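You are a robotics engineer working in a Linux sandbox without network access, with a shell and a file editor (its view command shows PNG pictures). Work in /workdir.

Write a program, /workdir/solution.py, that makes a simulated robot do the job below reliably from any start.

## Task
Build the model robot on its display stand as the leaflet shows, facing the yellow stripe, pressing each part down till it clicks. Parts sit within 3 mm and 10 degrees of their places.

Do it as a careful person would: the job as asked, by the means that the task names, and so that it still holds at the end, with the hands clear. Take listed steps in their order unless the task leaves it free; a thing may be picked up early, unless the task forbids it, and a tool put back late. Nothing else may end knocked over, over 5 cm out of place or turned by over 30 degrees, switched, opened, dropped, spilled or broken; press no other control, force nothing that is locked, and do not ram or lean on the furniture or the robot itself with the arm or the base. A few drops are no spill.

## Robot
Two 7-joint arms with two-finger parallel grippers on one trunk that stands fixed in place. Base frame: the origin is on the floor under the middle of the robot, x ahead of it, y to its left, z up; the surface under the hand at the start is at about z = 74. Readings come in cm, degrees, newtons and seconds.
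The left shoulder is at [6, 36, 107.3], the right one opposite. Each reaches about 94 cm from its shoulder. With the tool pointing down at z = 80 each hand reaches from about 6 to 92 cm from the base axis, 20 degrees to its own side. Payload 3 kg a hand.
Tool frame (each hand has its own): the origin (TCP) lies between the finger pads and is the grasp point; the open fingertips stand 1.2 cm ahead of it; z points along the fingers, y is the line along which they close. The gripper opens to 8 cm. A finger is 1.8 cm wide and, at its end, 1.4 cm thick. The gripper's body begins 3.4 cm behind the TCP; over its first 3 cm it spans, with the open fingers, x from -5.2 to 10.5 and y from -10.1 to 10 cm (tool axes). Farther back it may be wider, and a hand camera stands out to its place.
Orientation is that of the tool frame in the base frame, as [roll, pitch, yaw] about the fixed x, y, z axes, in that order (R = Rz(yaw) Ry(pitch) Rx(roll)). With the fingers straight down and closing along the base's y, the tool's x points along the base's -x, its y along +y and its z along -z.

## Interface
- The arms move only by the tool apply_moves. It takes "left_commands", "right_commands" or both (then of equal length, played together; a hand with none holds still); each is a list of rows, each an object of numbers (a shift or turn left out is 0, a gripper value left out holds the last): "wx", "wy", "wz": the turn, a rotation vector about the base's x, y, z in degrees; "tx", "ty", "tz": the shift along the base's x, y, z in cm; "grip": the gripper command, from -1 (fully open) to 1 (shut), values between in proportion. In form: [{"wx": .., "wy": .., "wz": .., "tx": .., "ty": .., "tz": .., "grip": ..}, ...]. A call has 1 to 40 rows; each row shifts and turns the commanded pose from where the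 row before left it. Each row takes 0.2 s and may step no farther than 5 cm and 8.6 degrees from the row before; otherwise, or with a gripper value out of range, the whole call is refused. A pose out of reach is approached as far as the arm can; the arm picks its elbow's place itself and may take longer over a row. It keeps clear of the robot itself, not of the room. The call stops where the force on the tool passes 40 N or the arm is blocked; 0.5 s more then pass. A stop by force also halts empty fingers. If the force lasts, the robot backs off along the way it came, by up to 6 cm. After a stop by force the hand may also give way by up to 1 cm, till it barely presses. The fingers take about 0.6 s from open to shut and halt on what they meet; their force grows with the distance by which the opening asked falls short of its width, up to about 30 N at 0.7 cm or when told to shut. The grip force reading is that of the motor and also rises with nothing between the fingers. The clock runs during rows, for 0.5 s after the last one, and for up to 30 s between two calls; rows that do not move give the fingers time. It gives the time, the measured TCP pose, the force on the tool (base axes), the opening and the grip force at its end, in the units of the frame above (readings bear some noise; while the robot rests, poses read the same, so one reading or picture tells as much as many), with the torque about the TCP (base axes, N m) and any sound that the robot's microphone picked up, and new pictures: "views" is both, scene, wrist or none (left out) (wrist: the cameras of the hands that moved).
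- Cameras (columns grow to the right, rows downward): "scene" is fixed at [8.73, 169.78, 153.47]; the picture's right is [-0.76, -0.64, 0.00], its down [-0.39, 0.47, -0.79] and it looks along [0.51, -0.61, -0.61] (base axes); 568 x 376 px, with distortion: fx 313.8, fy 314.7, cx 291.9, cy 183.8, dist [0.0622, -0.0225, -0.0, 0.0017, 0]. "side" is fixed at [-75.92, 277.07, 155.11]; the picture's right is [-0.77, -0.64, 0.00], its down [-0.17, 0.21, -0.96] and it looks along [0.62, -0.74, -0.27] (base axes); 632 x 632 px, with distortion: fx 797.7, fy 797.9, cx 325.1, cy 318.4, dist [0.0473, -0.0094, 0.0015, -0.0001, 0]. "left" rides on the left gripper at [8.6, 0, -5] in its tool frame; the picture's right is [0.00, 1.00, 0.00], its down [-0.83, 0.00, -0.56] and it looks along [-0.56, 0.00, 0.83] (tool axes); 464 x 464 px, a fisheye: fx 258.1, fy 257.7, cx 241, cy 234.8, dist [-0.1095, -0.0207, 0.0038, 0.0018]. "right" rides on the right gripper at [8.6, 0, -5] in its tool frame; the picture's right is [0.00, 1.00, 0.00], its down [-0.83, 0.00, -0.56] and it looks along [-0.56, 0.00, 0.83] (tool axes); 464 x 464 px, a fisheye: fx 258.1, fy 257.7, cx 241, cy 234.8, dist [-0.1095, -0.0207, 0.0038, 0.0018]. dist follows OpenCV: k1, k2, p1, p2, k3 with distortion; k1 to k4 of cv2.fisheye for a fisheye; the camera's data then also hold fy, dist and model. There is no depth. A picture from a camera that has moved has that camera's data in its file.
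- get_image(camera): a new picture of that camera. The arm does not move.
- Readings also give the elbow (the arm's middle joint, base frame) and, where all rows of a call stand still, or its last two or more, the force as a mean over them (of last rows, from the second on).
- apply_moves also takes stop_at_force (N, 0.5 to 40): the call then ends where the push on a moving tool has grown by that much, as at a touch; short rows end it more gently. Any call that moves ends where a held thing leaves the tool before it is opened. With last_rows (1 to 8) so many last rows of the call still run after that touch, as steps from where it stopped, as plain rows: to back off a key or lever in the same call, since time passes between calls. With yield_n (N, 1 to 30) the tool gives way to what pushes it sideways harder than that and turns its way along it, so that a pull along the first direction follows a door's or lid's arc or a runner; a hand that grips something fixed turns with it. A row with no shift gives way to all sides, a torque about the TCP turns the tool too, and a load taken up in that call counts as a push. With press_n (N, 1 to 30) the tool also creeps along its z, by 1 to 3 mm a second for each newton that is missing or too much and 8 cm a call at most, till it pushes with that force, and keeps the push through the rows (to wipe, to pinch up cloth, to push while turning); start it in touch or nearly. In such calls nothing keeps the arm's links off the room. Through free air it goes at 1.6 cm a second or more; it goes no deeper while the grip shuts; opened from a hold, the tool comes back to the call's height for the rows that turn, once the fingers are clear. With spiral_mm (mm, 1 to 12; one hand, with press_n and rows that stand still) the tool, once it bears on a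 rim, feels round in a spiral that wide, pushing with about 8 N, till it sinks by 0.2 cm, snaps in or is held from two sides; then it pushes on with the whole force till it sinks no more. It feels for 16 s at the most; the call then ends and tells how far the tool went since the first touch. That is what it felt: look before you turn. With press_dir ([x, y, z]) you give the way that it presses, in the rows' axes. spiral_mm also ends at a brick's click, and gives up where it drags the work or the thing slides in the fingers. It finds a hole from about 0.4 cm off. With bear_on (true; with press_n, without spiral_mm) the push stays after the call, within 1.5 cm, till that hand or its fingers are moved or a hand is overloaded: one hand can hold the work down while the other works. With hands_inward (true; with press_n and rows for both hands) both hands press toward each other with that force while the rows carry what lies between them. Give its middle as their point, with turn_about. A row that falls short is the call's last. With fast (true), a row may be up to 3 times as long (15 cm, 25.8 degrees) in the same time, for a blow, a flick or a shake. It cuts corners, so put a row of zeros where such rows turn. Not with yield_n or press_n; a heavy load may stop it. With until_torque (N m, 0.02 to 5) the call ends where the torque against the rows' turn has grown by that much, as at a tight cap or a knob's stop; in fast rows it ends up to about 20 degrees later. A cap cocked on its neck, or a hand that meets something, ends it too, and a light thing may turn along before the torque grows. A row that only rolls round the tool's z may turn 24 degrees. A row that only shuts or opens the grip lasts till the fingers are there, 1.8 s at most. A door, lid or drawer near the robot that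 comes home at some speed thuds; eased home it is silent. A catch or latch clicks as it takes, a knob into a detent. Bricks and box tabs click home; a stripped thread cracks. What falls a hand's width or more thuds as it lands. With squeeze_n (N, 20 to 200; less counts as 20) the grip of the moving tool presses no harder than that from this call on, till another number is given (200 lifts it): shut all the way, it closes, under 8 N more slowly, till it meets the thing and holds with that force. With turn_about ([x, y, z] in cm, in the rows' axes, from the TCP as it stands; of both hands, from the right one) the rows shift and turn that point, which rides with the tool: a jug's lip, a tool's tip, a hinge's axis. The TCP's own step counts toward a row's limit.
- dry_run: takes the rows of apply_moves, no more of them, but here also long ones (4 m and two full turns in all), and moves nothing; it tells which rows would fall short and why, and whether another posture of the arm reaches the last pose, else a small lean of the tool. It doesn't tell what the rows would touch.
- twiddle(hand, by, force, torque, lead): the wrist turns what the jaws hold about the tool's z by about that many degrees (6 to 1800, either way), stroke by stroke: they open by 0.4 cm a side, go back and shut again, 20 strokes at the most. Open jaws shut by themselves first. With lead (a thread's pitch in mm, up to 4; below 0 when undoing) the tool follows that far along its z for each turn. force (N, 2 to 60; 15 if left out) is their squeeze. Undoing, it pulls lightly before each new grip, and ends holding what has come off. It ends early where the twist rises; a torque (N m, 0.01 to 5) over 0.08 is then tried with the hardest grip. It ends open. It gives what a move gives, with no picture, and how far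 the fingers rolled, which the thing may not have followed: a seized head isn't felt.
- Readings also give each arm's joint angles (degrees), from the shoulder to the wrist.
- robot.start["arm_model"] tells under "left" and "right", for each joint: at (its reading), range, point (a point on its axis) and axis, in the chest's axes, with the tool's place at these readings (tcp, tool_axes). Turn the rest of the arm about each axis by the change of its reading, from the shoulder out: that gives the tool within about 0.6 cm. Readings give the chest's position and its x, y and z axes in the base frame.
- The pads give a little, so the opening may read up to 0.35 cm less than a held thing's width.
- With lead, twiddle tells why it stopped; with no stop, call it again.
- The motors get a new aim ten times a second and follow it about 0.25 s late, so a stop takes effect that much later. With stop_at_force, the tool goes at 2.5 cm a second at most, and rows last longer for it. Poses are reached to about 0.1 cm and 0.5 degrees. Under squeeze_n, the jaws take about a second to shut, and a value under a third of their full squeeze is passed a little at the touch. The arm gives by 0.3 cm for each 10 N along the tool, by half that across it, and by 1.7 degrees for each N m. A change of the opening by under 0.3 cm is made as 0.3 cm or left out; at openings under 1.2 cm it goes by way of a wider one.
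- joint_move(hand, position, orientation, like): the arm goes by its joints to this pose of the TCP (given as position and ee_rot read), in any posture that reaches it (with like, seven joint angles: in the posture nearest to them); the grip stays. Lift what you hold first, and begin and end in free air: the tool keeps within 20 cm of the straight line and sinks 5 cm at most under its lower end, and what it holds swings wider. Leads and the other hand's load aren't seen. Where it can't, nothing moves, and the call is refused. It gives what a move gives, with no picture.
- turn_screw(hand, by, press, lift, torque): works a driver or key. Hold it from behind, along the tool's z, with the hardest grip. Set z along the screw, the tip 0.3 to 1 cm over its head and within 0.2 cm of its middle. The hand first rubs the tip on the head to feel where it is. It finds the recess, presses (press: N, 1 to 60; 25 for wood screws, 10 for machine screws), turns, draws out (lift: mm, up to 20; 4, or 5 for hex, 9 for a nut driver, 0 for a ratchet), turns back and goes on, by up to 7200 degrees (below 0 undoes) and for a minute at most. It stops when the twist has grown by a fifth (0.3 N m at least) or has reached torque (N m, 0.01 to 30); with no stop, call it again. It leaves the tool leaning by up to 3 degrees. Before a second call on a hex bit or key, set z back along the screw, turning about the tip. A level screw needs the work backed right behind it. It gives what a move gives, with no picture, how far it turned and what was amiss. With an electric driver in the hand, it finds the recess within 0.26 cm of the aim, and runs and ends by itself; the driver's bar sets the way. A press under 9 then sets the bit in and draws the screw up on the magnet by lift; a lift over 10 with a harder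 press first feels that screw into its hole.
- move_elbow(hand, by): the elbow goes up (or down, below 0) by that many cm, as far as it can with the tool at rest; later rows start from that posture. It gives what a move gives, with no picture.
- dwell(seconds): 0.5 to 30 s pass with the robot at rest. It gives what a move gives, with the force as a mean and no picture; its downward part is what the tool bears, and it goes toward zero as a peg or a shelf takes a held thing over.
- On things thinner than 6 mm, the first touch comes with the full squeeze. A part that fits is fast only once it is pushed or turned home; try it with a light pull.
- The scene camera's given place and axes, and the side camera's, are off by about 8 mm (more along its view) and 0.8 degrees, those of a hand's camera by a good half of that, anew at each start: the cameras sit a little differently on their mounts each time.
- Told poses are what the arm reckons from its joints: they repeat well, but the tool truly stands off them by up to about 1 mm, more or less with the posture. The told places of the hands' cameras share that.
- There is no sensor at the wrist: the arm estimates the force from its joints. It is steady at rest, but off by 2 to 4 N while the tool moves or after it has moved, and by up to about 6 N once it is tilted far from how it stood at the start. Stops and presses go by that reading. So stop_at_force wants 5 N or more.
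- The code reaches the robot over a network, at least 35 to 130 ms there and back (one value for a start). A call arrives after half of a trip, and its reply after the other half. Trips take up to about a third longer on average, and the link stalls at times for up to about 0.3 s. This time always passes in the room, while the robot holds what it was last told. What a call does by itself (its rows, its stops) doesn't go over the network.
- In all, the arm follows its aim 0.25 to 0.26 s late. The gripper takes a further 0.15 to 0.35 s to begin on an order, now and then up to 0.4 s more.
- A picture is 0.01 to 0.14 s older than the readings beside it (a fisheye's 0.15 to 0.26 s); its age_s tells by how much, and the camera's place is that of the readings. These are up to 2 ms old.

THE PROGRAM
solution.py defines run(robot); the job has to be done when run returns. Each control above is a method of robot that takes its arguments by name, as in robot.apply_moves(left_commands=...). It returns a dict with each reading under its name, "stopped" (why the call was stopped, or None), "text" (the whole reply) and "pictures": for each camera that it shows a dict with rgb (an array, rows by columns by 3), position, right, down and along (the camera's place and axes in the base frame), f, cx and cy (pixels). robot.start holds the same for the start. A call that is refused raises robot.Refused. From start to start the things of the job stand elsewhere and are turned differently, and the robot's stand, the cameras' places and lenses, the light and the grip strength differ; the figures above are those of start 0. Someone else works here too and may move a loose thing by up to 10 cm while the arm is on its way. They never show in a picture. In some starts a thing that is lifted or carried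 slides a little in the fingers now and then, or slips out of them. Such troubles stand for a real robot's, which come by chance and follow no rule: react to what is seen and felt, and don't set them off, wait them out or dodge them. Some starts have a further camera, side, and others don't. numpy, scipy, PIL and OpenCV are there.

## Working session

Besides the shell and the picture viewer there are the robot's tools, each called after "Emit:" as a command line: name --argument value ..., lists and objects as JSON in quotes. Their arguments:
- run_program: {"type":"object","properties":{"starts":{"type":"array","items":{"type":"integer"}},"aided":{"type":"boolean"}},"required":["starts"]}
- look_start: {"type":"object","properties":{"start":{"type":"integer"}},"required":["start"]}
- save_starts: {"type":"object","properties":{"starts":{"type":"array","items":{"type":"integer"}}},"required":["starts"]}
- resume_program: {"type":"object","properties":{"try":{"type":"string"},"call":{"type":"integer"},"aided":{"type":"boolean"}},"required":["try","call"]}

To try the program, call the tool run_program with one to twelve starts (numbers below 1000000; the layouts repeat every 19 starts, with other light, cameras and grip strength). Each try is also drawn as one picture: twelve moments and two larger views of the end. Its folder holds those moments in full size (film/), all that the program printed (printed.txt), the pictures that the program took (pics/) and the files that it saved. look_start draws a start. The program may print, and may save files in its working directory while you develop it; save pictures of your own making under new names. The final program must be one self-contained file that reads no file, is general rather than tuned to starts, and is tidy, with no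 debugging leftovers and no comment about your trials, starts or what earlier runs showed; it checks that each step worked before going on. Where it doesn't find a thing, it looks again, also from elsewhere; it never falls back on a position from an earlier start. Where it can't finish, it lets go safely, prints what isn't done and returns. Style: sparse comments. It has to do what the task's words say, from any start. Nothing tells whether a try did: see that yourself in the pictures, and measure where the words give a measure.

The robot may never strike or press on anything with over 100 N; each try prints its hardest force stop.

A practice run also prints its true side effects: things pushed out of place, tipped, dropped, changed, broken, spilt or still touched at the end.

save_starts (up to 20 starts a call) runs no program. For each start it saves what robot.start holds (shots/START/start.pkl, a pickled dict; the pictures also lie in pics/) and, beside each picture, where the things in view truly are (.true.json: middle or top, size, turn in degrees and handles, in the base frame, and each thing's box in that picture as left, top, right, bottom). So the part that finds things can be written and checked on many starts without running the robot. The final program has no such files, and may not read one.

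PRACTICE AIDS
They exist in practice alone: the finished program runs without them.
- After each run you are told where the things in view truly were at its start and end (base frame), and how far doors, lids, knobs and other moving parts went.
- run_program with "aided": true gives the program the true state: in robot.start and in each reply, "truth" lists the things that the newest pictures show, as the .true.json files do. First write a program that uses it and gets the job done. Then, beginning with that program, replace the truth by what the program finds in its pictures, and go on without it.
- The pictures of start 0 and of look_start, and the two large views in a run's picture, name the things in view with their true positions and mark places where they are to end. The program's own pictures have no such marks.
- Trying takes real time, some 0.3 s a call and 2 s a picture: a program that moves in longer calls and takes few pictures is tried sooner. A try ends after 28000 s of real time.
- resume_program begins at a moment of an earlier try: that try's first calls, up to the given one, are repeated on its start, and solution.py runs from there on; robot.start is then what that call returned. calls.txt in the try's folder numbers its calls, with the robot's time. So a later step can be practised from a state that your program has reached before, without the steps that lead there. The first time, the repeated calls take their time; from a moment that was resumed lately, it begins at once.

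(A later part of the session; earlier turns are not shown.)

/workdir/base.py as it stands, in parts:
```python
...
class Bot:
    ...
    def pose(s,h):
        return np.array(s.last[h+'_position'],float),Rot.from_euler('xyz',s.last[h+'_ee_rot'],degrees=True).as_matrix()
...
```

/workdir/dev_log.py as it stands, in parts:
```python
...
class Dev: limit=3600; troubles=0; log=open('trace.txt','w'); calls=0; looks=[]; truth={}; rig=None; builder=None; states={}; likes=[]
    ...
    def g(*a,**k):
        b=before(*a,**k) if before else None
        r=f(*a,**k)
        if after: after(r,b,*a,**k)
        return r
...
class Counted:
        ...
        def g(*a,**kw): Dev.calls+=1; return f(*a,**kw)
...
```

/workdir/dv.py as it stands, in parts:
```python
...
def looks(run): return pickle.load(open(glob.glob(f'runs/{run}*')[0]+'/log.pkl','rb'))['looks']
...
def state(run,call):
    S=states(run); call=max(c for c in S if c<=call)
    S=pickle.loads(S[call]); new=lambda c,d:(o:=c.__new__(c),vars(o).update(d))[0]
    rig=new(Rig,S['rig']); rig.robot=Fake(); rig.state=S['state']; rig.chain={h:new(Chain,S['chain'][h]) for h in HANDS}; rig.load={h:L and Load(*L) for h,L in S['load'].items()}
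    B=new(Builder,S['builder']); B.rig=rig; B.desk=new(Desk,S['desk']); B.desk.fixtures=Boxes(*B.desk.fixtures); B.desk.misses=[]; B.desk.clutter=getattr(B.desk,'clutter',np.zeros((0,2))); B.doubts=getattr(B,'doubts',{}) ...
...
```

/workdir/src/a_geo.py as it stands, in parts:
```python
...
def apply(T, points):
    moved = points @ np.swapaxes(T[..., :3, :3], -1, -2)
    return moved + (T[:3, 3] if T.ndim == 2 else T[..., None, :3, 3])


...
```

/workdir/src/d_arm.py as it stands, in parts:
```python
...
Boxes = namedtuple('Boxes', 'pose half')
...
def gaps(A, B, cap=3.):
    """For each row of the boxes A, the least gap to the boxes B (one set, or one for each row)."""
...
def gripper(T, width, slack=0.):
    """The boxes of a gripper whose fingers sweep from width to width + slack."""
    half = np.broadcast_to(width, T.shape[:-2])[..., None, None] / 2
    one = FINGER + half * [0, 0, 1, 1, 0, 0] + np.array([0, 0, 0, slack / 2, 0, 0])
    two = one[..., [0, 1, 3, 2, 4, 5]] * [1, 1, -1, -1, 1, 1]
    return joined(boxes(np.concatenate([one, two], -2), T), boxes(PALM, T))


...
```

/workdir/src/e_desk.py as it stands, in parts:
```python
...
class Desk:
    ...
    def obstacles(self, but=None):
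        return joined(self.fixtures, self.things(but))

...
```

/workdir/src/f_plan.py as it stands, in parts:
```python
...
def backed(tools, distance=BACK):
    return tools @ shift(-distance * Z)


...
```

```bash
cd /workdir; export OMP_NUM_THREADS=1; cat > /tmp/a.py <<'E'
from dv import *
run='034_start139'; L=looks(run); B=state(run,534); d=B.desk
print('mat',d.mat[:3,3],'foot',apply(d.leaflet.pose[0],-d.leaflet.half[0]))
for k in (87,90,113):
    l=L[k]; T=l['tools']['right']; w=l['widths']['right']; print(k,'tool',T[:3,3],'z',T[:3,2],'y',T[:3,1],'x',T[:3,0],'w',w,l['joints']['right'])
    for s in (0,2,3,3.5,4,4.5):
        t=backed(T,-s); g=gripper(t[None],np.array([w]))
        G=np.array([[gaps(Boxes(g.pose[:,j:j+1],g.half[:,j:j+1]),Boxes(d.obstacles('beacon').pose[o:o+1],d.obstacles('beacon').half[o:o+1]),3.)[0] for o in range(len(d.obstacles('beacon').pose))] for j in range(g.pose.shape[1])])
        print('  ',s,[(int(j),int(o),round(float(G[j,o]),2)) for j,o in zip(*np.where(G<.8))])
print([ (k,t['centre'],t.get('size')) for k,l in enumerate(L) for t in l['truth'] or () if 'leaflet' in t['name']][::4])
E
python3 - < /tmp/a.py; sed -n 1,60p src/d_arm.py
```

```text
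mat [ 53.46 -10.06  74.8 ] foot [ 68.35 -56.86  74.  ]
87 tool [ 65.99 -25.7   80.21] z [ 0.2  -0.04 -0.98] y [ 0.21  0.98 -0.  ] x [-0.96  0.2  -0.2 ] w 3.17 [ 21.7  33.  -10.9 121.    2.8  16.1  22.3]
   0 []
   2 []
   3 []
   3.5 [(3, 0, 0.63)]
   4 [(0, 8, 0.64), (3, 0, 0.15)]
   4.5 [(0, 1, 0.44), (0, 8, 0.27), (3, 0, 0.1), (3, 1, 0.45)]
90 tool [ 66.97 -26.19  80.3 ] z [ 0.    0.02 -1.  ] y [0.2  0.98 0.02] x [-0.98  0.2   0.  ] w 3.22 [ 22.4  36.2 -13.5 110.8  16.4  34.7   9.2]
   0 []
   2 []
   3 []
   3.5 [(3, 0, 0.73)]
   4 [(0, 8, 0.61), (3, 0, 0.23)]
   4.5 [(0, 1, 0.64), (0, 8, 0.31), (3, 0, 0.04), (3, 1, 0.53), (6, 8, 0.76), (7, 8, 0.64), (8, 8, 0.54)]
113 tool [ 65.99 -25.77  80.27] z [ 0.22 -0.05 -0.97] y [ 0.21  0.98 -0.  ] x [-0.95  0.21 -0.22] w 3.18 [ 16.9  32.6  -6.9 121.5  -6.7  14.7  29.9]
   0 []
   2 []
   3 []
   3.5 [(3, 0, 0.7)]
   4 [(0, 8, 0.6), (3, 0, 0.21)]
   4.5 [(0, 1, 0.5), (0, 8, 0.22), (3, 0, 0.2), (3, 1, 0.51)]
[(0, [77.9, -33.0, 87.3], [42.0, 19.3, 26.5]), (16, [77.9, -33.0, 87.3], [42.0, 19.3, 26.5]), (20, [77.9, -33.0, 87.3], [42.0, 19.3, 26.5]), (60, [77.9, -33.0, 87.3], [42.0, 19.3, 26.5]), (80, [77.9, -33.0, 87.3], [42.0, 19.3, 26.5]), (87, [77.9, -33.0, 87.3], [42.0, 19.3, 26.5]), (94, [78.3, -33.0, 87.3], [42.0, 19.3, 26.5]), (111, [78.3, -33.0, 87.3], [42.0, 19.3, 26.5]), (136, [78.3, -33.0, 87.3], [42.0, 19.3, 26.5]), (140, [78.3, -33.0, 87.3], [42.0, 19.3, 26.5]), (144, [78.3, -33.0, 87.3], [42.0, 19.3, 26.5]), (157, [78.3, -33.0, 87.3], [42.0, 19.3, 26.5])]
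from c_vision import *


# ---------------------------------------------------------------- arms

class Chain:
    """Kinematics of one arm, for many poses at once."""

    def __init__(self, model, chest):
        self.axes = unit(np.array(model['axis'], float))
        self.points = np.array(model['point']) + chest
        self.at = np.radians(model['at'])
        self.low, self.high = np.radians(model['range']).T
        self.tool = frame(np.array(model['tool_axes']).T, np.array(model['tcp']) + chest)
        self.cross = [np.cross(np.eye(3), a) for a in self.axes]

    def forward(self, q):
        R, p = np.tile(np.eye(3), (len(q), 1, 1)), np.zeros((len(q), 3))
        axes, points = [], []
        for j, K in enumerate(self.cross):
            axes.append(R @ self.axes[j])
            points.append(R @ self.points[j] + p)
            a = (q[:, j] - self.at[j])[:, None, None]
            R = R @ (np.eye(3) + np.sin(a) * K + (1 - np.cos(a)) * K @ K)
            p = points[-1] - R @ self.points[j]
        return frame(R, p) @ self.tool, np.stack(axes, 1), np.stack(points, 1)

    def errors(self, q, goals):
        """How far the tool is off its goals, and how each joint moves it."""
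        T, axes, points = self.forward(q)
        spin = Rotation.from_matrix(goals[:, :3, :3] @ T[:, :3, :3].transpose(0, 2, 1)).as_rotvec()
        return (np.hstack([goals[:, :3, 3] - T[:, :3, 3], 25 * spin]),
                np.concatenate([np.cross(axes, T[:, None, :3, 3] - points), 25 * axes], 2))

    def follow(self, q, poses):
        """The joint angles that the arm comes to along a way, as it takes the least steps from q on."""
        q, found = np.radians(q), []
        for goal in np.repeat(poses, 2, 0):
            (error,), (J,) = self.errors(q[None], goal[None])
            q = np.clip(q + J @ np.linalg.solve(J.T @ J + np.eye(6), error), self.low, self.high)
            found.append(q)
        return np.degrees(found[1::2])

    def inverse(self, goals):
        """Elbow-up joint angles (degrees), and the degrees left to the nearest limit."""
        q = np.tile(np.radians([0., 25, 0, 105, 0, 50, 0]), (len(goals), 1))
        out = goals[:, :3, 3] - 20 * goals[:, :3, 2] - self.points[0]
        q[:, 0] = np.arctan2(out[:, 1], out[:, 0]) * self.axes[0, 2]
        for step in range(24):
            for joint, column in ((4, 2), (5, 2), (6, 0)) if step < 4 else ():
                T, axes, _ = self.forward(q)
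                now, wanted = (np.cross(axes[:, joint], pose[:, :3, column]) for pose in (T, goals))
                q[:, joint] += np.arctan2((np.cross(now, wanted) * axes[:, joint]).sum(1), (now * wanted).sum(1) + .02)
            error, J = self.errors(q, goals)
            drift = np.zeros_like(q)
            if step < 18:
                drift[:, 2] = -.4 * q[:, 2]
                drift[:, 5] = np.maximum(.25 - q[:, 5], 0)
            wanted = error - (drift[:, None] @ J)[:, 0]
            damped = J.transpose(0, 2, 1) @ J + (20 if step < 8 else 1) * np.eye(6)
```

```bash
cd /workdir; grep -h "no longer where" runs/02[3-9]*/trace.txt runs/03*/trace.txt | cut -c1-120; echo; grep -h "seized" runs/02[79]*/trace.txt runs/034*/trace.txt | sed 's/.*like \[//; s/\]//' | sort -n | head -20 | tr '\n' ' '; echo; grep -B6 -A8 "did not arrive" runs/034_start144/trace.txt | cut -c1-200; grep -B3 -A6 survey runs/034_start14[48]/trace.txt | cut -c20-200;  grep -B12 -A14 poke runs/034_start149/trace.txt | cut -c1-330
```

```text
[294]  TROUBLE the backpack is no longer where it was [0.33, -0.01, -0.58]
[280]  TROUBLE the backpack is no longer where it was [0.27, 0.02, -0.4]
[307]  TROUBLE the backpack is no longer where it was [0.24, -0.0, -0.57]
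[230]  TROUBLE the chest is no longer where it was [0.93, -0.02, -0.6]
[239]  TROUBLE the chest is no longer where it was [0.93, 0.06, -0.61]
[60]  TROUBLE the green leg is no longer where it was [0.11, 0.14, -0.6]
[561]  TROUBLE the beacon is no longer where it was [0.42, 0.32, -0.61]
[783]  TROUBLE the red guard is no longer where it was [0.75, 0.46, -0.62]
[639]  TROUBLE the beacon is no longer where it was [0.32, 0.32, 0.29]
[62]  TROUBLE the green leg is no longer where it was [0.2, 0.13, -0.6]
[127]  TROUBLE the red leg is no longer where it was [0.3, -0.15, -0.6]
[665]  TROUBLE the green guard is no longer where it was [0.37, 0.37, -0.57]

-0.03 -0.03 0.04 0.1 0.12 0.19 0.33 0.39 0.39 0.43 0.43 0.43 0.45 0.45 0.5 0.51 0.51 0.51 0.52 0.52 
[670]   lay
[673]    inspect right [103] socket [ 0.01  0.05 -0.01] rot [ 0.  -0.8 -0. ] [1.11]
[683]   search [104, 105] beacon missing [] best 0.97 off {'beacon': 0.1} 1s
[691]   seized right close x [0.26 0.97 1.25] [-0.3 -1.  -0. ] w 1.6 1.4 like [0.95]
[693]    inspect right [107] socket [-0.01 -0.02 -0.02] rot [ 0.  -0.3 -0. ] [0.96]
[693]   plan right seat 10.3 tilt 91 2s
[696]  TROUBLE the right hand did not arrive []
[696]   plan right seat 10.4 tilt 91 2s
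[699]    inspect right [108] socket [-0.03  0.   -0.05] rot [ 0.  -0.6 -0.1] [1.02]
[699]    stand [ 0.06  0.05 -0.67] [1.27] pin [-0.02 -0.04  0.01]
[701]    inspect right [109] socket [0.01 0.   0.01] rot [-0.  -0.6  0. ] [0.86]
[701]    stand [0.01 0.01 0.69] [0.6] pin [-0.02 -0.02 -0.01]
[724]    bear 4 at [-0.01  0.05  0.08] F [-1. -1.  7.]  n 18
[732]     heard: snap
[732]    bear 32 at [-0.03  0.06 -0.04] F [-2.  0. 14.] snap n 8
race.txt-[116] RED LEG t 218 cpu 49
race.txt-[125]   search [26, 27] red leg missing ['red leg'] best 0.86 off {} 3s
race.txt-[125]   search [26, 27] red leg missing ['red leg'] best 0.86 off {} 4s
race.txt:[125]   survey
race.txt-[148]   search [26, 27, 28, 29, 30, 31, 32, 33] red leg missing [] best 0.86 off {'red leg': 0.3} 13s
race.txt-[157]   search [34, 35] red leg missing [] best 0.86 off {'red leg': 0.3} 3s
race.txt-[165]   seized left close y [ 0.6  -0.62  0.68] [-1.   0.  -0.3] w 4.76 4.83 like [0.52]
race.txt-[167]    inspect left [37] socket [-0.19 -0.03  0.23] rot [-1.5 -8.1  6.3] [0.4, 0.11, 0.08, 0.43, 0.06, 0.05, 0.34, 0.07]
race.txt-[167]   plan left pass 5.8 tilt 30 0s
race.txt-[167]   hand_over

race.txt-[566] BEACON t 882 cpu 112
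race.txt-[573]   search [90, 91] beacon missing ['beacon'] best 0.52 off {} 1s
race.txt-[573]   search [90, 91] beacon missing ['beacon'] best 0.53 off {} 4s
race.txt:[573]   survey
race.txt-[597]   search [90, 91, 92, 93, 94, 95, 96, 97] beacon missing [] best 0.69 off {'beacon': 0.1} 17s
race.txt-[604]   search [98, 99] beacon missing [] best 0.55 off {'beacon': 0.1} 3s
race.txt-[612]   seized right close x [ 0.   -0.    1.75] [-0.  0. -1.] w 1.56 1.44 like [0.5]
race.txt-[614]    inspect right [101] socket [ 0.    0.05 -0.01] rot [ 0.   0.4 -0. ] [0.7, 0.7, 0.64, 0.71, -0.12, 0.55, 0.67]
race.txt-[614]   plan right seat 0.6 tilt 1 2s
race.txt-[617]    inspect right [102] socket [ 0.   -0.04  0.  ] rot [0.1 0.2 0. ] [0.98]
[956]    inspect left [136] socket [0.07 0.07 0.06] rot [2.  3.4 0.6] [0.38, 0.28, 0.42, 0.45, 0.2, 0.33, 0.33, 0.29]
[960]    elbow right 52 -> 30 tool [0.02 0.1 ] 1s
[962]    inspect left [137, 138] socket [ 0.02 -0.04 -0.  ] rot [-1.6 -2.6  0.2] [0.58, 0.51, 0.41, 0.66, 0.1, 0.07, 0.1]
[966]   seized right close y [-0.  -1.3  3.5] [ 0.  0. -1.] w 0.4 0.39 like [0.1]
[970]    inspect right [139, 140] socket [-0.01 -0.02 -0.03] rot [ 0.9 -0.5  0.6] [0.7]
[973]   plan right seat 11.7 tilt 1 3s
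[977]    inspect right [141] socket [-0.    0.02 -0.01] rot [0.1 1.5 0.4] [0.75]
[977]    stand [-0.08  0.02 -0.01] [0.84] pin [-0.07 -0.05  0.03]
[979]    inspect right [142] socket [ 0.02 -0.02  0.02] rot [-0.1 -0.1 -0.1] [0.72]
[979]    stand [ 0.02 -0.01 -0.03] [0.82] pin [-0.06 -0.03  0.01]
[999]    bear 4 at [ 0.08 -0.01  0.13] F [ 0. -1.  6.]  n 17
[1008]   sits True [0.78]
[1008]   poke
[1018]    elbow right 17 -> 17 tool [0.02 0.  ] 1s
[1018]   brace 1.0 [ 6.72 -3.77  5.52] [-1.  -0.3 -0.2] 1.6 look 144 off 17
[1020]    stand [ 0.05 -0.02 -0.02] [0.94] pin [-0.09 -0.02  0.02]
[1032]    bear 4 at [ 6.44 -4.3  11.62] F [0. 1. 6.]  n 10
[1046]     heard: snap
[1046]    bear 32 at [ 6.49 -4.28 11.5 ] F [-2.  3. 18.] snap n 11
[1046]       rungs 0.00|0,0,6 0.09|-0,0,0 ; 0.00|0,0,6 0.16|-0,0,-1 ; 0.00|1,-0,7 0.19|-0,0,-3 ; -0.01|0,-0,9 0.24|-0,0,-4 ; -0.02|1,1,10 0.32|0,0,-7 ; -0.02|1,1,12 0.34|-1,0,-9 ; -0.01|1,1,13 0.37|1,0,-12 ; -0.01|0,2,14 0.39|0,-0,-13 ; -0.02|-0,2,16 0.38|1,-1,-14 ; -0.04|-1,2,17 0.38|1,-1,-15 ; -0.12|-2,3,18 0.39|2,-1,-16
```

```bash
cd /workdir; sed -n 60,480p src/d_arm.py
```

```text
            damped = J.transpose(0, 2, 1) @ J + (20 if step < 8 else 1) * np.eye(6)
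            dq = drift + (J @ np.linalg.solve(damped, wanted[..., None]))[..., 0]
            q += dq / np.maximum(1, np.abs(dq).max(1, keepdims=True) / .5)
            q[:, :6] = np.clip(q[:, :6], self.low[:6], self.high[:6])
        middle = (self.low[6] + self.high[6]) / 2
        q[:, 6] = (q[:, 6] - middle + np.pi) % (2 * np.pi) - np.pi + middle
        room = np.degrees(np.minimum(q - self.low, self.high - q))
        room[:, 3] = np.minimum(room[:, 3], np.degrees(q[:, 3]) - 32)
        return np.degrees(q), np.where(norm(error) < .3, room.min(1), -1.)


# ---------------------------------------------------------------- collisions

Boxes = namedtuple('Boxes', 'pose half')


def boxes(bounds, T=np.eye(4)):
    """Boxes from rows of x0, x1, y0, y1, z0, z1 in the frame or frames T."""
    bounds = np.asarray(bounds, float)
    low, high = bounds[..., 0::2], bounds[..., 1::2]
    pose = T[..., None, :, :] @ shift((low + high) / 2)
    return Boxes(pose, np.broadcast_to((high - low) / 2, pose.shape[:-2] + (3,)))


def joined(*sets):
    return Boxes(np.concatenate([s.pose for s in sets], -3), np.concatenate([s.half for s in sets], -2))


def hull(S):
    """Middles and half sizes of upright boxes round the boxes S."""
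    return np.float32(S.pose[..., :3, 3]), np.float32(np.abs(S.pose[..., :3, :3]) @ S.half[..., None])[..., 0]


def bottom(S):
    return np.subtract(*hull(S))[..., 2].min(-1)


def gaps(A, B, cap=3.):
    """For each row of the boxes A, the least gap to the boxes B (one set, or one for each row)."""
    if len(A.pose) > 1000 and B.pose.ndim == 3:
        return np.concatenate([gaps(Boxes(*some), B, cap) for some in zip(*(np.array_split(a, 2) for a in A))])
    (a, ra), (b, rb) = hull(A), hull(B)
    near = True
    for k in range(3):
        near = near & (np.abs(a[:, :, None, k] - b[..., None, :, k]) < ra[:, :, None, k] + rb[..., None, :, k] + cap)
    least = np.full(len(a), cap)
    pairs = np.argwhere(near)
    for first in range(0, len(pairs), 20000):
        n, i, j = pairs[first:first + 20000].T
        j = (n, j) if b.ndim == 3 else j
        T = inv(A.pose[n, i]) @ B.pose[j]
        own, other = np.broadcast_to(np.eye(3), (len(n), 3, 3)), T[:, :3, :3].transpose(0, 2, 1)
        edges = unit(np.cross(own[:, :, None], other[:, None]).reshape(-1, 9, 3) + 1e-7)
        axes = np.concatenate([own, other, edges], 1)
        gap = (np.abs(axes @ T[:, :3, 3:]) - np.abs(axes) @ A.half[n, i][..., None]
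               - np.abs(axes @ T[:, :3, :3]) @ B.half[j][..., None])
        np.minimum.at(least, n, gap.max((1, 2)))
    return least


FINGER = np.array([(-.9, .9, 0, 1.45, -.6, 1.2), (-1, 1, 0, 2, -1.4, -.6), (-1.05, 1.05, 0, 2.55, -3.4, -1.4)])
PALM = np.array([(-3.2, 3.2, -6, 6, -11.5, -3.4), (-2.6, 2.6, -10.2, 10.2, -10.5, -3.4),
                 (-5.3, -3, -1.7, 1.7, -8.4, -4.8), (7.4, 11.1, -1.7, 1.7, -8.6, -4.6),
                 (3, 8.5, -1.2, 1.2, -10, -6.5), (-4.5, 4.5, -4.5, 4.5, -26, -11.5), (-3.5, 3.5, -9, 9, -15.5, -11.5)])
FINGER_SHAPE, PALM_SHAPE = (Shape([block(DARK, *bounds) for bounds in part], 20) for part in (FINGER, PALM))


def screens(T, width):
    """A gripper as shapes that hide things from a camera."""
    return [(PALM_SHAPE, T)] + [(FINGER_SHAPE, T @ turn(Z, side) @ shift(width / 2 * Y)) for side in (0, 180)]


def gripper(T, width, slack=0.):
    """The boxes of a gripper whose fingers sweep from width to width + slack."""
    half = np.broadcast_to(width, T.shape[:-2])[..., None, None] / 2
    one = FINGER + half * [0, 0, 1, 1, 0, 0] + np.array([0, 0, 0, slack / 2, 0, 0])
    two = one[..., [0, 1, 3, 2, 4, 5]] * [1, 1, -1, -1, 1, 1]
    return joined(boxes(np.concatenate([one, two], -2), T), boxes(PALM, T))


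def links(chain, q):
    """The boxes of wrist, forearm and elbow."""
    _, axes, points = chain.forward(np.radians(q))
    parts, forearm = [], axes[:, 4] * np.sign(((points[:, 3] - points[:, 5]) * axes[:, 4]).sum(1))[:, None]
    for joint, along, bounds in ((5, unit(points[:, 6] - points[:, 5]), [(-5.5, 13.5, -5.5, 5.5, -5.5, 5.5)]),
                                 (5, forearm, [(-5.5, 40, -6, 6, -6.5, 6.5), (-4.8, 26, -4.8, 4.8, 0, 13)]),
                                 (3, forearm, [(-6, 6, -6, 6, -11, 11)])):
        R = np.stack([along, np.cross(axes[:, joint], along), axes[:, joint]], 2)
        parts.append(boxes(bounds, frame(R, points[:, joint])))
    return joined(*parts)


# ---------------------------------------------------------------- motion

DOWN = frame(np.diag([-1., 1, -1]))
STILL = [{}] * 3
EMPTY = .15  # what shut jaws read at most with nothing between them


def route(A, B, extra=0., step=np.inf):
    """Poses on the straight way from A to B; the tool rolls by extra degrees more than it must."""
    tilt = swing(A[:3, 2], B[:3, 2])
    roll = heading(inv(tilt @ A) @ B) + extra
    tilt = untwist(tilt)[3:]
    share = np.linspace(0, 1, int(max(apart(A, B)[0] / step, (np.degrees(norm(tilt)) + abs(roll)) / 8)) + 2)
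    poses = frame(Rotation.from_rotvec(np.outer(share, tilt)).as_matrix()) @ A @ turn(Z, share * roll)
    return placed(poses, np.linspace(A[:3, 3], B[:3, 3], len(share)))


def rows(poses):
    spin = Rotation.from_matrix(poses[1:, :3, :3] @ poses[:-1, :3, :3].transpose(0, 2, 1)).as_rotvec(degrees=True)
    steps = np.hstack([np.diff(poses[:, :3, 3], axis=0), spin])
    return [dict(zip(('tx', 'ty', 'tz', 'wx', 'wy', 'wz'), map(float, step))) for step in steps]


def fall_risk(mat, points):
    """The rough chance that a part which falls from these points ends off the desk, at the leaflet or on the stand."""
    x, y, z = apply(inv(mat), points).T
    distances = np.maximum([x + 15, 14 - x, np.hypot(x - 3.5, y) - 7], 0)
    return (1, .4, .1) @ np.exp(-distances / (1 + .35 * np.abs(z)))


class Roadmap:
    """Ways between two tool poses along a given run of turns. A node is a place and an index into the turns.

    free tells for tool poses whether they can be taken, toll what a centimetre of the way costs there.
    """

    def __init__(self, turns, free, toll):
        self.turns, self.free, self.toll = turns, free, toll
        self.turning = Slerp(np.arange(len(turns)), Rotation.from_matrix(turns[:, :3, :3]))
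        self.ends = np.c_[turns[[0, -1], :3, 3], [0, len(turns) - 1]]

    def poses(self, nodes):
        return frame(self.turning(np.clip(nodes[:, 3], *self.ends[:, 3])).as_matrix(), nodes[:, :3])

    def leg(self, a, b):
        return self.poses(np.linspace(a, b, int(max(norm((b - a)[:3]) / 2.5, abs(b[3] - a[3]))) + 2))

    def price(self, nodes):
        return sum(norm(b - a) * self.toll(self.leg(a, b)).mean() for a, b in zip(nodes, nodes[1:]))

    def nodes(self):
        """The two ends, then the free ones of the nodes on rays from them and on a lattice round them."""
        low, high = self.ends.min(0) - (15, 12, 0, 0), self.ends.max(0) + (12, 15, 0, 0)
        found = [lattice(np.arange(low[0], high[0], 5), np.arange(low[1], high[1], 6), MAT_TOP + np.array([4, 7, 11, 16, 21, 26, 31]),
                         np.linspace(0, high[3], int(high[3] / 5) + 2))]
        for end, back in zip(self.ends, -self.turns[[0, -1], :3, 2]):
            found += [end + np.outer((3, 6, 10), [*unit(ray), 0]) for ray in (back, back + Z, Z, X, -X, Y, -Y)]
        found = np.vstack(found)
        return np.vstack([self.ends, found[self.free(self.poses(found))]])

    def search(self):
        """The nodes of the cheapest free way, or None. Only the legs of promising ways are checked."""
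        nodes, checked = self.nodes(), set()
        tolls = self.toll(self.poses(nodes))
        i, j = cKDTree(nodes).query_pairs(8.2, output_type='ndarray').T
        graph = sparse.csr_matrix(((norm(nodes[i] - nodes[j]) + .1) * (tolls[i] + tolls[j]), (i, j)), (len(nodes),) * 2)
        for _ in range(60):
            distance, onward = dijkstra(graph, False, 1, True)
            if distance[0] > 1e8:
                break
            path = [0]
            while path[-1] != 1:
                path.append(onward[path[-1]])
            legs = {leg: self.leg(*nodes[list(leg)]) for leg in map(tuple, np.sort([path[:-1], path[1:]], 0).T) if leg not in checked}
            verdicts = iter(self.free(np.concatenate([*legs.values()])) if legs else ())
            blocked = [leg for leg, poses in legs.items() if not all([next(verdicts) for _ in poses])]
            if not blocked:
                return nodes[path]
            checked.update(legs)
            for leg in blocked:
                graph[leg] = 1e9
        return None

    def way(self, careful):
        """The poses of a free way, or None. Only a careful one is weighed against the straight way."""
        straight = self.leg(*self.ends)
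        fallback = straight if self.free(straight).all() else None
        nodes = self.search() if careful or fallback is None else None
        if nodes is None:
            return fallback
        legs = []
        while len(nodes) > 1:
            k = next((k for k in range(len(nodes) - 1, 1, -1) if self.price(nodes[[0, k]]) < 1.1 * self.price(nodes[:k + 1])
                      and self.free(self.leg(nodes[0], nodes[k])).all()), 1)
            legs, nodes = legs + [self.leg(nodes[0], nodes[k])], nodes[k:]
        return np.concatenate(legs)


Load = namedtuple('Load', 'name pose width')


class Rig:
    """The two hands with their cameras.

    fix corrects a camera's place on its mount. base takes a hand's told poses to true ones;
    offset does so as the last picture of the mat's grid showed it.
    """

    def __init__(self, robot):
        self.robot, self.state, self.heard = robot, robot.start, ()
        chest = np.array(self.state['chest position'])
        self.chain = {hand: Chain(self.state['arm_model'][hand], chest) for hand in HANDS}
        self.mount = {hand: inv(self.told(hand)) @ camera_pose(self.state['pictures'][hand]) for hand in HANDS}
        self.fix, self.base, self.offset = ({hand: np.eye(4) for hand in HANDS} for _ in range(3))
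        self.load, self.mat, self.dropped = dict.fromkeys(HANDS), None, None

    def call(self, control, **arguments):
        try:
            self.state = {**self.state, **getattr(self.robot, control)(**arguments)}
        except self.robot.Refused as refusal:
            raise Trouble(f'{control} was refused: {refusal}')
        for sounds in re.findall('^heard.*', self.state['text'], re.MULTILINE):
            self.heard += tuple(re.findall('snap|pop', sounds))
        for hand, load in self.load.items():
            if load and self.width(hand) < max(load.width / 2 - .3, EMPTY):
                self.dropped, self.load[hand] = self.part(hand), None
                raise Trouble(f'the {load.name} slipped out of the {hand} hand')

    def clicks(self):
        """How many joints were heard to click home, less those heard to come apart."""
        return self.heard.count('snap') - self.heard.count('pop')

    def snapped(self, since):
        """Whether a joint has clicked home since then, other than one that had just come apart."""
        sounds = self.heard[len(since):]
        return sounds[:1] == ('snap',) or sounds.count('snap') > sounds.count('pop')

    def told(self, hand):
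        R = Rotation.from_euler('xyz', self.state[hand + '_ee_rot'], degrees=True).as_matrix()
        return frame(R, self.state[hand + '_position'])

    def tool(self, hand):
        return self.offset[hand] @ self.told(hand)

    def width(self, hand):
        return self.state[hand + '_gripper_width']

    def force(self, hand):
        return np.array(self.state[hand + '_force'])

    def joints(self, hand):
        return np.array(self.state[hand + '_joint angles'])

    def posture(self, hand):
        """The joint angles that the collision checks assume for the hand's pose, and how far the arm is off them."""
        q = self.chain[hand].inverse(self.told(hand)[None])[0][0]
        return q, np.abs(q - self.joints(hand)).max()

    def unwind(self, hand):
        """Takes an arm back to the usual posture, with the tool in free air."""
        usual, off = self.posture(hand)
        if off > 15:
            self.call('joint_move', hand=hand, position=self.state[hand + '_position'],
                      orientation=self.state[hand + '_ee_rot'], like=usual.tolist())

    def look(self, hand):
        self.call('get_image', camera=hand)
        picture, back = self.state['pictures'][hand], inv(self.mount[hand] @ self.fix[hand])
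        other = back @ inv(self.tool(hand)) @ self.tool(OTHER[hand])
        view = View(picture, screens(back, self.width(hand)) + screens(other, self.width(OTHER[hand])))
        view.pose = self.base[hand] @ view.told @ self.fix[hand]
        if self.mat is not None:
            pin(view, self.mat)
            self.offset[hand] = view.pose @ inv(view.told @ self.fix[hand])
        return view

    def part(self, hand):
        return self.tool(hand) @ self.load[hand].pose

    def send(self, hand, steps, **options):
        for first in range(0, len(steps), 40):
            self.call('apply_moves', **{hand + '_commands': steps[first:first + 40]}, **options)
            if self.load[hand] and 'held thing' in (self.state['stopped'] or ''):
                self.call('apply_moves', **{hand + '_commands': [{'grip': 1}]})
                raise Unsure(f'what the {hand} hand holds has come loose')
            if self.state['stopped']:
                break

    def grip(self, hand, width):
        self.send(hand, [{'grip': float(1 - min(width, 8) / 4)}])
        return self.width(hand)

    def line(self, hand, goal, step=2., **options):
        """Moves straight to the goal; tells whether the tool got there."""
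        self.send(hand, rows(route(self.tool(hand), goal, step=step)) + STILL, **options)
        distance, degrees = apart(self.tool(hand), goal)
        return distance < .4 and degrees < 2

    def nudge(self, shifts, count=1):
        """Shifts the aims of one or both hands together, in so many rows."""
        self.call('apply_moves', **{hand + '_commands': [dict(zip(('tx', 'ty', 'tz'), map(float, by / count)))] * count
                                    for hand, by in shifts.items()})

    def settle(self, hand, goal, point=np.zeros(3), within=.07):
        """Takes out what is left of a move, as judged at a point of the tool."""
        for _ in range(3):
            distance, degrees = apart(self.tool(hand), goal, point)
            if distance < within and degrees < .6:
                break
            start = self.tool(hand)
            self.line(hand, start @ twist(.7 * untwist(inv(start) @ goal)))

    def body(self, hand, poses, q):
        parts = [gripper(poses, self.width(hand)), links(self.chain[hand], q)]
        if self.load[hand]:
            parts.append(boxes(SHAPES[self.load[hand].name].bounds, poses @ self.load[hand].pose))
        return joined(*parts)

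    def standing(self, hand):
        return Boxes(*(a[0] for a in self.body(hand, self.tool(hand)[None], self.joints(hand)[None])))

    def turnings(self, hand, start, goal):
        """Runs of turns that keep the last joint within its range: at once, or by way of pointing down or aside."""
        chain = self.chain[hand]
        detours = placed(turn(X, np.array([0, 55, -55]) * SIDE[hand]) @ DOWN, (start[:3, 3] + goal[:3, 3]) / 2)
        for stops in [start, goal], *([start, detour, goal] for detour in detours):
            for extras in itertools.product((0, -360, 360), repeat=len(stops) - 1):
                turns = np.concatenate([route(*leg) for leg in zip(stops, stops[1:], extras)])
                last = np.unwrap(chain.inverse(turns)[0][:, 6], period=360)
                ends = np.radians(last[-1] + np.array([0, 360 * round((self.joints(hand)[6] - last[0]) / 360)]))
                if ((chain.low[6] < ends) & (ends < chain.high[6])).any() and np.ptp(last) < 360:
                    yield turns

    def cramp(self, hand, poses):
        """How much the wrist's joints are driven toward their ends along a way."""
        chain = self.chain[hand]
        q = np.radians(chain.follow(self.joints(hand), poses))
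        room = np.minimum(q - chain.low, chain.high - q)[:, 4:]
        return np.maximum(np.minimum(.1, .8 * room[0]) - room, 0).sum()

    def reaches(self, hand, poses):
        few = poses[np.unique(np.linspace(0, len(poses) - 1, 41).astype(int))]
        try:
            return 'short' not in self.robot.dry_run(**{hand + '_commands': rows(few)})['text']
        except self.robot.Refused:
            return False

    def find_way(self, hand, goal, obstacles):
        """Poses up to the goal that keep well clear of things, save near the two ends; or None."""
        ends, chain, load = np.array([self.tool(hand), goal]), self.chain[hand], self.load[hand]
        obstacles = joined(obstacles, self.standing(OTHER[hand]))
        tight = gaps(self.body(hand, ends, chain.inverse(ends)[0]), obstacles, 2.)

        def free(poses):
            q, room = chain.inverse(poses)
            away = norm(poses[:, None, :3, 3] - ends[:, :3, 3])
            wanted = np.minimum((np.minimum(tight, margin) + np.maximum(away - zone, 0) / 5).min(1), 1.8) - .1
            return (gaps(self.body(hand, poses, q), obstacles, 2.) > wanted) & ((room >= 0) | (away[:, 0] < 3))

        def toll(poses):
            return 1 + 40 * fall_risk(self.mat, poses[:, :3, 3]) if load else np.ones(len(poses))

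        for margin, zone in ((2, 0), (.9, 8), (.3, 15)):
            cramped = []
            for turns in self.turnings(hand, *ends):
                poses = Roadmap(turns, free, toll).way(careful=bool(load))
                if poses is not None and self.cramp(hand, poses):
                    cramped.append(poses)
                elif poses is not None and self.reaches(hand, poses):
                    return poses
            for poses in sorted(cramped, key=lambda poses: self.cramp(hand, poses)):
                if self.reaches(hand, poses):
                    return poses
        return None

    def travel(self, hand, goal, obstacles):
        """Goes to the goal by a free way. The elbow drifts as it goes, and is raised again where things are near."""
        poses, chain = self.find_way(hand, goal, obstacles), self.chain[hand]
        obstacles = joined(obstacles, self.standing(OTHER[hand]))
        for _ in range(3 if poses is not None else 0):
            gap = gaps(links(chain, chain.follow(self.joints(hand), poses)), obstacles, 6.)
            blocked = gap < min(gap[0] - .1, .3)
            last = max(blocked.argmax() - 3, 0) if blocked.any() else len(poses) - 1
            self.send(hand, rows(poses[:last + 1]) + STILL)
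            distance, degrees = apart(self.tool(hand), poses[last])
            if self.state['stopped'] or distance > 1 or degrees > 4:
                raise Trouble(f'the {hand} hand did not arrive')
            if gap[last:].min() < 5 and self.posture(hand)[1] > 15:
                self.call('move_elbow', hand=hand, by=30)
            if not blocked.any():
                return
            poses = np.concatenate([self.tool(hand)[None], poses[last:]])
        raise NoWay(f'the {hand} hand finds no free way')

    def stances(self, hand, target, distance, slants, obstacles):
        """Free tool poses from which the hand's camera has the target well in view, with their costs."""
        yaw, pitch, around, slant = lattice(np.arange(-180, 180, 20), (-15, 0, 15, 30), np.arange(0, 360, 30),
                                            slants).T
        sight = (turn(Z, around) @ turn(Y, -slant))[:, :3, :3] @ -Z
        poses = turn(Z, yaw) @ turn(Y, -pitch) @ DOWN
        poses[:, :3, 3] = target - distance * sight - poses[:, :3, :3] @ self.mount[hand][:3, 3]
        aside = angle((poses @ self.mount[hand])[:, :3, :3] @ (0, -.2, 1), sight)
        keep = aside < 24
        poses, sight, cost = poses[keep], sight[keep], (aside[keep] / 20) ** 2 + np.abs(pitch[keep]) / 30
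        q, room = self.chain[hand].inverse(poses)
        free = gaps(self.body(hand, poses, q), joined(obstacles, self.standing(OTHER[hand]))) > 2
        across = unit(np.cross(sight, Z))
        rays = boxes([(-.5, .5, -.5, .5, -distance, -min(distance - 1, 9))],
                     frame(np.stack([across, np.cross(sight, across), sight], 2), target))
        cost += 4 * (gaps(rays, obstacles, .1) < 0) + np.maximum(30 - room, 0) / 15
        cost += np.abs(q - self.joints(hand)).sum(1) / 150
        keep = free & (room > 10)
        return poses[keep], sight[keep], cost[keep]

    def take(self, hand, poses, cost, obstacles):
        """Goes to the cheapest of the poses that it finds a way to."""
        for i in np.argsort(cost)[:6]:
            try:
                return self.travel(hand, poses[i], obstacles)
            except NoWay:
                pass
        raise NoWay(f'the {hand} hand finds no place to look from')
```

```bash
cd /workdir; cat src/a_geo.py src/g_bearings.py src/h_push.py; sed -n 185,212p src/f_plan.py
```

```text
"""Builds the model robot on its display stand, part by part as the leaflet shows.

Lengths are in cm. Poses are 4 x 4 matrices. A part's frame has its origin in its socket,
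x toward the model's green side, y toward its back and z up.
"""
import itertools
import re
from collections import namedtuple
from contextlib import contextmanager, suppress
from functools import cached_property, lru_cache

import cv2
import numpy as np
from scipy import ndimage, sparse
from scipy.sparse.csgraph import dijkstra
from scipy.spatial import ConvexHull, cKDTree
from scipy.spatial.transform import Rotation, Slerp

X, Y, Z = np.eye(3)
HANDS = ('left', 'right')
SIDE = {'left': 1, 'right': -1}
OTHER = {'left': 'right', 'right': 'left'}


class Trouble(Exception):
    """A step did not work out as planned."""


class NoWay(Trouble):
    """No free way for a move was found."""


class Moved(Trouble):
    """The stand is not where it was last seen."""


class Unsure(Trouble):
    """It is not clear how a part sits in the hand."""


class Lost(Trouble):
    """The work cannot go on."""


# ---------------------------------------------------------------- geometry

def norm(v):
    return np.linalg.norm(v, axis=-1)


def unit(v):
    return v / (norm(v)[..., None] + 1e-12)


def frame(R=np.eye(3), p=np.zeros(3)):
    R, p = np.asarray(R, float), np.asarray(p, float)
    T = np.zeros(np.broadcast_shapes(R.shape[:-2], p.shape[:-1]) + (4, 4))
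    T[..., :3, :3], T[..., :3, 3], T[..., 3, 3] = R, p, 1
    return T


def shift(p):
    return frame(p=p)


def placed(T, position):
    return frame(T[..., :3, :3], position)


def turn(axis, degrees):
    return frame(Rotation.from_rotvec(np.multiply.outer(np.radians(degrees), axis)).as_matrix())


def twist(x):
    return frame(Rotation.from_rotvec(x[3:6]).as_matrix(), x[:3])


def untwist(T):
    return np.concatenate([T[..., :3, 3], Rotation.from_matrix(T[..., :3, :3]).as_rotvec()], -1)


def inv(T):
    R = np.swapaxes(T[..., :3, :3], -1, -2)
    return frame(R, -(R @ T[..., :3, 3:])[..., 0])


def apply(T, points):
    moved = points @ np.swapaxes(T[..., :3, :3], -1, -2)
    return moved + (T[:3, 3] if T.ndim == 2 else T[..., None, :3, 3])


def angle(a, b):
    return np.degrees(np.arccos(np.clip((unit(a) * unit(b)).sum(-1), -1, 1)))


def swing(a, b):
    """The least turn that takes direction a to direction b."""
    axis = np.cross(a, b)
    if norm(axis) < 1e-6:
        axis = np.cross(a, X if abs(a[0]) < .9 else Y)
    return turn(unit(axis), angle(a, b))


def heading(T):
    return np.degrees(np.arctan2(T[1, 0], T[0, 0]))


def apart(A, B, point=np.zeros(3)):
    """Distance at a point of the body, and angle, between two of its poses."""
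    return norm(apply(A, point) - apply(B, point)), np.degrees(norm(untwist(inv(A) @ B)[3:]))


def lattice(*axes):
    return np.stack(np.meshgrid(*axes, indexing='ij'), -1).reshape(-1, len(axes))


def solve(residual, size, scale, stiffness, rounds=3, pull=None):
    """Robust Gauss-Newton from zero; stiffness weighs the unknowns, or else pull(x)."""
    pull = pull or (lambda x: x)
    x, steps = np.zeros(size), 1e-5 * np.eye(size)
    for _ in range(rounds):
        r, d = residual(x), pull(x)
        J = np.stack([residual(x + e) - r for e in steps], 1) * 1e5
        K = np.stack([pull(x + e) - d for e in steps], 1) * 1e5
        weight = 1 / (1 + (r / scale) ** 2)
        x = x - np.linalg.solve((J.T * weight) @ J + (K.T * stiffness) @ K + 1e-6 * np.eye(size),
                                J.T @ (weight * r) + K.T @ (stiffness * d))
    return x
from f_plan import *


# ---------------------------------------------------------------- getting one's bearings

ON_MAT = (.5, .5, .005, .02, .02, 5)


def first_sight(rig):
    """A rough pose of the stand, from high over the desk."""
    anything = boxes([(35, 150, -100, 100, 0, 92)])
    for place, hand in itertools.product((None, (52, 17), (64, 17), (44, 22)), HANDS):
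        if place:
            rig.travel(hand, shift([place[0], SIDE[hand] * place[1], 104]) @ DOWN, anything)
        stand = spot_stand([rig.look(hand)], (40, -35), (95, 35))
        if stand is not None:
            return stand
    raise Trouble('the stand is not in view')


def circle_stand(rig, hand, stand, obstacles):
    """Views the stand from several sides and calibrates the hand's camera roughly by them."""
    views, stands, used = [], [], []
    for _ in range(8):
        poses, _, cost = rig.stances(hand, stand[:3, 3], 19, (15, 30, 45), obstacles)
        for T in used[-3:]:
            cost += np.maximum(70 - np.degrees(norm(untwist(inv(T) @ poses)[:, 3:])), 0) / 12
            cost += np.maximum(25 - angle(T[:3, 2], poses[:, :3, 2]), 0) / 20
        rig.take(hand, poses, cost, obstacles)
        used.append(rig.tool(hand))
        view = rig.look(hand)
        seen = spot_stand([view], stand[:2, 3] - 12, stand[:2, 3] + 12)
        if seen is not None:
            if apart(seen, stand)[0] > 3.5:
                views, stands = [], []
            views, stands, stand = views + [view], stands + [seen], seen
        if len(views) == 4:
            return views, *calibrate_by_stand(views, stands)
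    raise Trouble(f'the {hand} camera does not make out the stand')


def overlook(rig, hand, middle, obstacles, visit=0):
    """Pictures of one half of the desk; each visit takes them from other places."""
    views = []
    for y in np.array([8, 22, 36]) + 7 * (visit % 2):
        eye = middle + ((-10, SIDE[hand] * y, 27), (-4, SIDE[hand] * y, 23), (-14, SIDE[hand] * y, 22))[visit % 3]
        yaw, pitch = lattice((0, 25, 50), (0, 12, 24)).T
        poses = shift(eye) @ turn(Z, -SIDE[hand] * yaw) @ turn(Y, -pitch) @ DOWN @ shift(-rig.mount[hand][:3, 3])
        poses[:, 2, 3] += np.maximum(2.5 - gaps(gripper(poses, 8), obstacles), 0) * 2
        try:
            rig.take(hand, poses, pitch / 12 + yaw / 50 + 10 * (rig.chain[hand].inverse(poses)[1] < 12), obstacles)
        except NoWay:
            continue
        views.append(rig.look(hand))
    return views


def get_bearings(rig):
    """Calibrates both cameras on the stand and the mat's grid. Gives the desk, the hands' resting poses and the views."""
    stand = first_sight(rig)
    middle = stand[:3, 3] - (3.5, 0, 1.4)
    parks = {hand: shift(middle + (-10, SIDE[hand] * 41, 28)) @ DOWN for hand in HANDS}
    rough = joined(boxes(ROOM + [(-15, 26, -56, 56, 0, 6)], shift(middle)),
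                   boxes([(0, 6, -56, 56, 0, 34)], shift(middle + (13.8, 0, -.8)) @ turn(Y, LEAFLET_LEAN)))
    rig.travel('right', parks['right'], rough)
    views, fixes = {}, {}
    for hand in HANDS:
        views[hand], fixes[hand], stand = circle_stand(rig, hand, stand, rough)
        views[hand] += overlook(rig, hand, middle, rough)
        rig.travel(hand, parks[hand], rough)
        for view in views[hand]:
            view.pose = view.told @ fixes[hand]
    every = views['left'] + views['right']
    mat, mats = find_mat(every, stand), {}
    for hand in HANDS:
        rig.fix[hand], mats[hand] = calibrate_by_grid(views[hand], fixes[hand], mat)
    rig.mat = mat = placed(turn(Z, heading(mats['right'])), [*np.mean([*mats.values()], 0)[:2, 3], MAT_TOP])
    for hand in HANDS:
        rig.base[hand] = rig.offset[hand] = mat @ inv(mats[hand])
        for view in views[hand]:
            view.pose = rig.base[hand] @ view.told @ rig.fix[hand]
            pin(view, mat)
    stand = placed(turn(Z, heading(stand)), [*stand[:2, 3], MAT_TOP + 1.4])
    return Desk(every, mat, fit(views['right'][:4], SHAPES['stand'], stand, slack=ON_MAT)), parks, every
from g_bearings import *


# ---------------------------------------------------------------- pushing

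PEG, SUNK = .78, .45  # how far over its seat a part rests on top of the peg, and when it is surely on the peg
SNUG = ('head', 'backpack')  # these sink only a little under a light push
TOUCH, FULL = 4.5, 32  # the newtons of a touch and of a full push


def next_probe(touches):
    """Where the peg most likely is, after touches that missed it. Near misses go a little deeper than others."""
    spots = lattice(*[np.arange(-16, 17) * .02] * 2, [0.])
    odds = (1 + (norm(spots) / .2) ** 2) ** -3
    if len(touches):
        off = np.abs(spots[:, None, :2] - touches[:, :2]).max(2)
        levels = touches[:, 2] - np.interp(off, (.04, .17), (0, .09))
        misfit = (levels - np.median(levels, 1, keepdims=True)) / .05
        odds *= (np.interp(off, (.03, .08), (.1, 1)) / (1 + misfit ** 2) ** 1.5).prod(1)
    return spots[ndimage.gaussian_filter(odds.reshape(33, 33), 1.5).argmax()]


class Push:
    """A push with one hand that grows in small steps and is taken off again the same way.

    idle holds the force readings of the unloaded hands.
    """

    def __init__(self, rig, hand, idle):
        self.rig, self.hand, self.idle = rig, hand, idle
        self.top, self.heard = rig.tool(hand)[2, 3], rig.heard
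        self.sent = {who: np.zeros(3) for who in idle}

    def give(self, hand):
        """How far a hand yields to one upright newton."""
        return .015 * (1 + self.rig.tool(hand)[2, 2] ** 2)

    def bear(self, newtons, depth, rung=4., brace=None):
        """Steps down till the force or the depth is reached or something is heard.

        The other hand keeps up at its brace with its share of the force.
        """
        rig, hand, helper = self.rig, self.hand, OTHER[self.hand]
        for _ in range(36):
            force = {who: rig.force(who) - idle for who, idle in self.idle.items()}
            sunk = self.top - rig.tool(hand)[2, 3]
            if force[hand][2] > newtons or sunk > depth or rig.heard != self.heard or norm(self.sent.get(helper, X)) > 2:
                return
            shifts = {who: .01 * (f - np.clip(f, -2.5, 2.5)) * (1, 1, 0) for who, f in force.items()}
            more = rung
            if brace:
                behind = self.give(helper) * (brace.share * force[hand][2] + brace.sense * force[helper][2])
                more *= behind < .06
                shifts[helper][2] = brace.sense * (np.clip(behind, -.1, .12) + more * brace.share * self.give(helper))
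            shifts[hand][2] = -more * self.give(hand)
            self.sent = {who: self.sent[who] + by for who, by in shifts.items()}
            rig.nudge(shifts)
            if rig.state['stopped']:
                return

    def ease(self):
        self.rig.nudge({who: -by for who, by in self.sent.items()}, 3)
            i = i[gap > .1]
        if len(i):
            others = joined(self.obstacles, gripper(self.parks[OTHER[hand]], 8))
            for moved in (tools[i], raised(backed(tools[i], 2), lift)):
                arm, room = self.arm(hand, moved)
                cost[i] += np.where((gaps(arm, others) > 1) & (room > 6), (np.maximum(30 - room, 0) / 20) ** 2, np.inf)
        return cost + self.dislike(hand, tools)

    def free_braces(self, hand):
        """The best braces from each side that the hand can get to."""
        options = braces(self.name)
        things = joined(self.obstacles, boxes(SHAPES[self.name].bounds, self.desk.seat(self.name)))
        tools = raised(self.desk.stand @ options.pose, -.3 * options.sense[:, None])
        cost = options.cost + self.dislike(hand, tools)
        for moved in (tools, backed(tools, 1.5), backed(tools)):
            arm, room = self.arm(hand, moved)
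            gap = np.minimum(gaps(boxes(PALM, moved), things), gaps(arm, things) - .2)
            free = (gaps(gripper(moved, 0), things, .3) > .18) & (gap > .7) & (room > 8)
            cost += np.where(free, .3 / np.maximum(gap, .7) + (np.maximum(30 - room, 0) / 35) ** 2, np.inf)
        i = np.argsort(cost.reshape(-1, 24), 1)[:, :3] + np.arange(0, len(cost), 24)[:, None]
        return options._replace(cost=cost).pick(i[np.isfinite(cost[i])])

    def bracing(self, hand, tools, widths):
        """For each pose of the pressing hand, the cost of each brace of the other hand."""
        options = self.braces[OTHER[hand]]
        presser = joined(*(part for moved in (tools, raised(tools, 4.5), backed(tools))
                           for part in (gripper(moved, widths, SLACK), self.arm(hand, moved)[0])))
        cost = np.tile(options.cost, (len(tools), 1))
```

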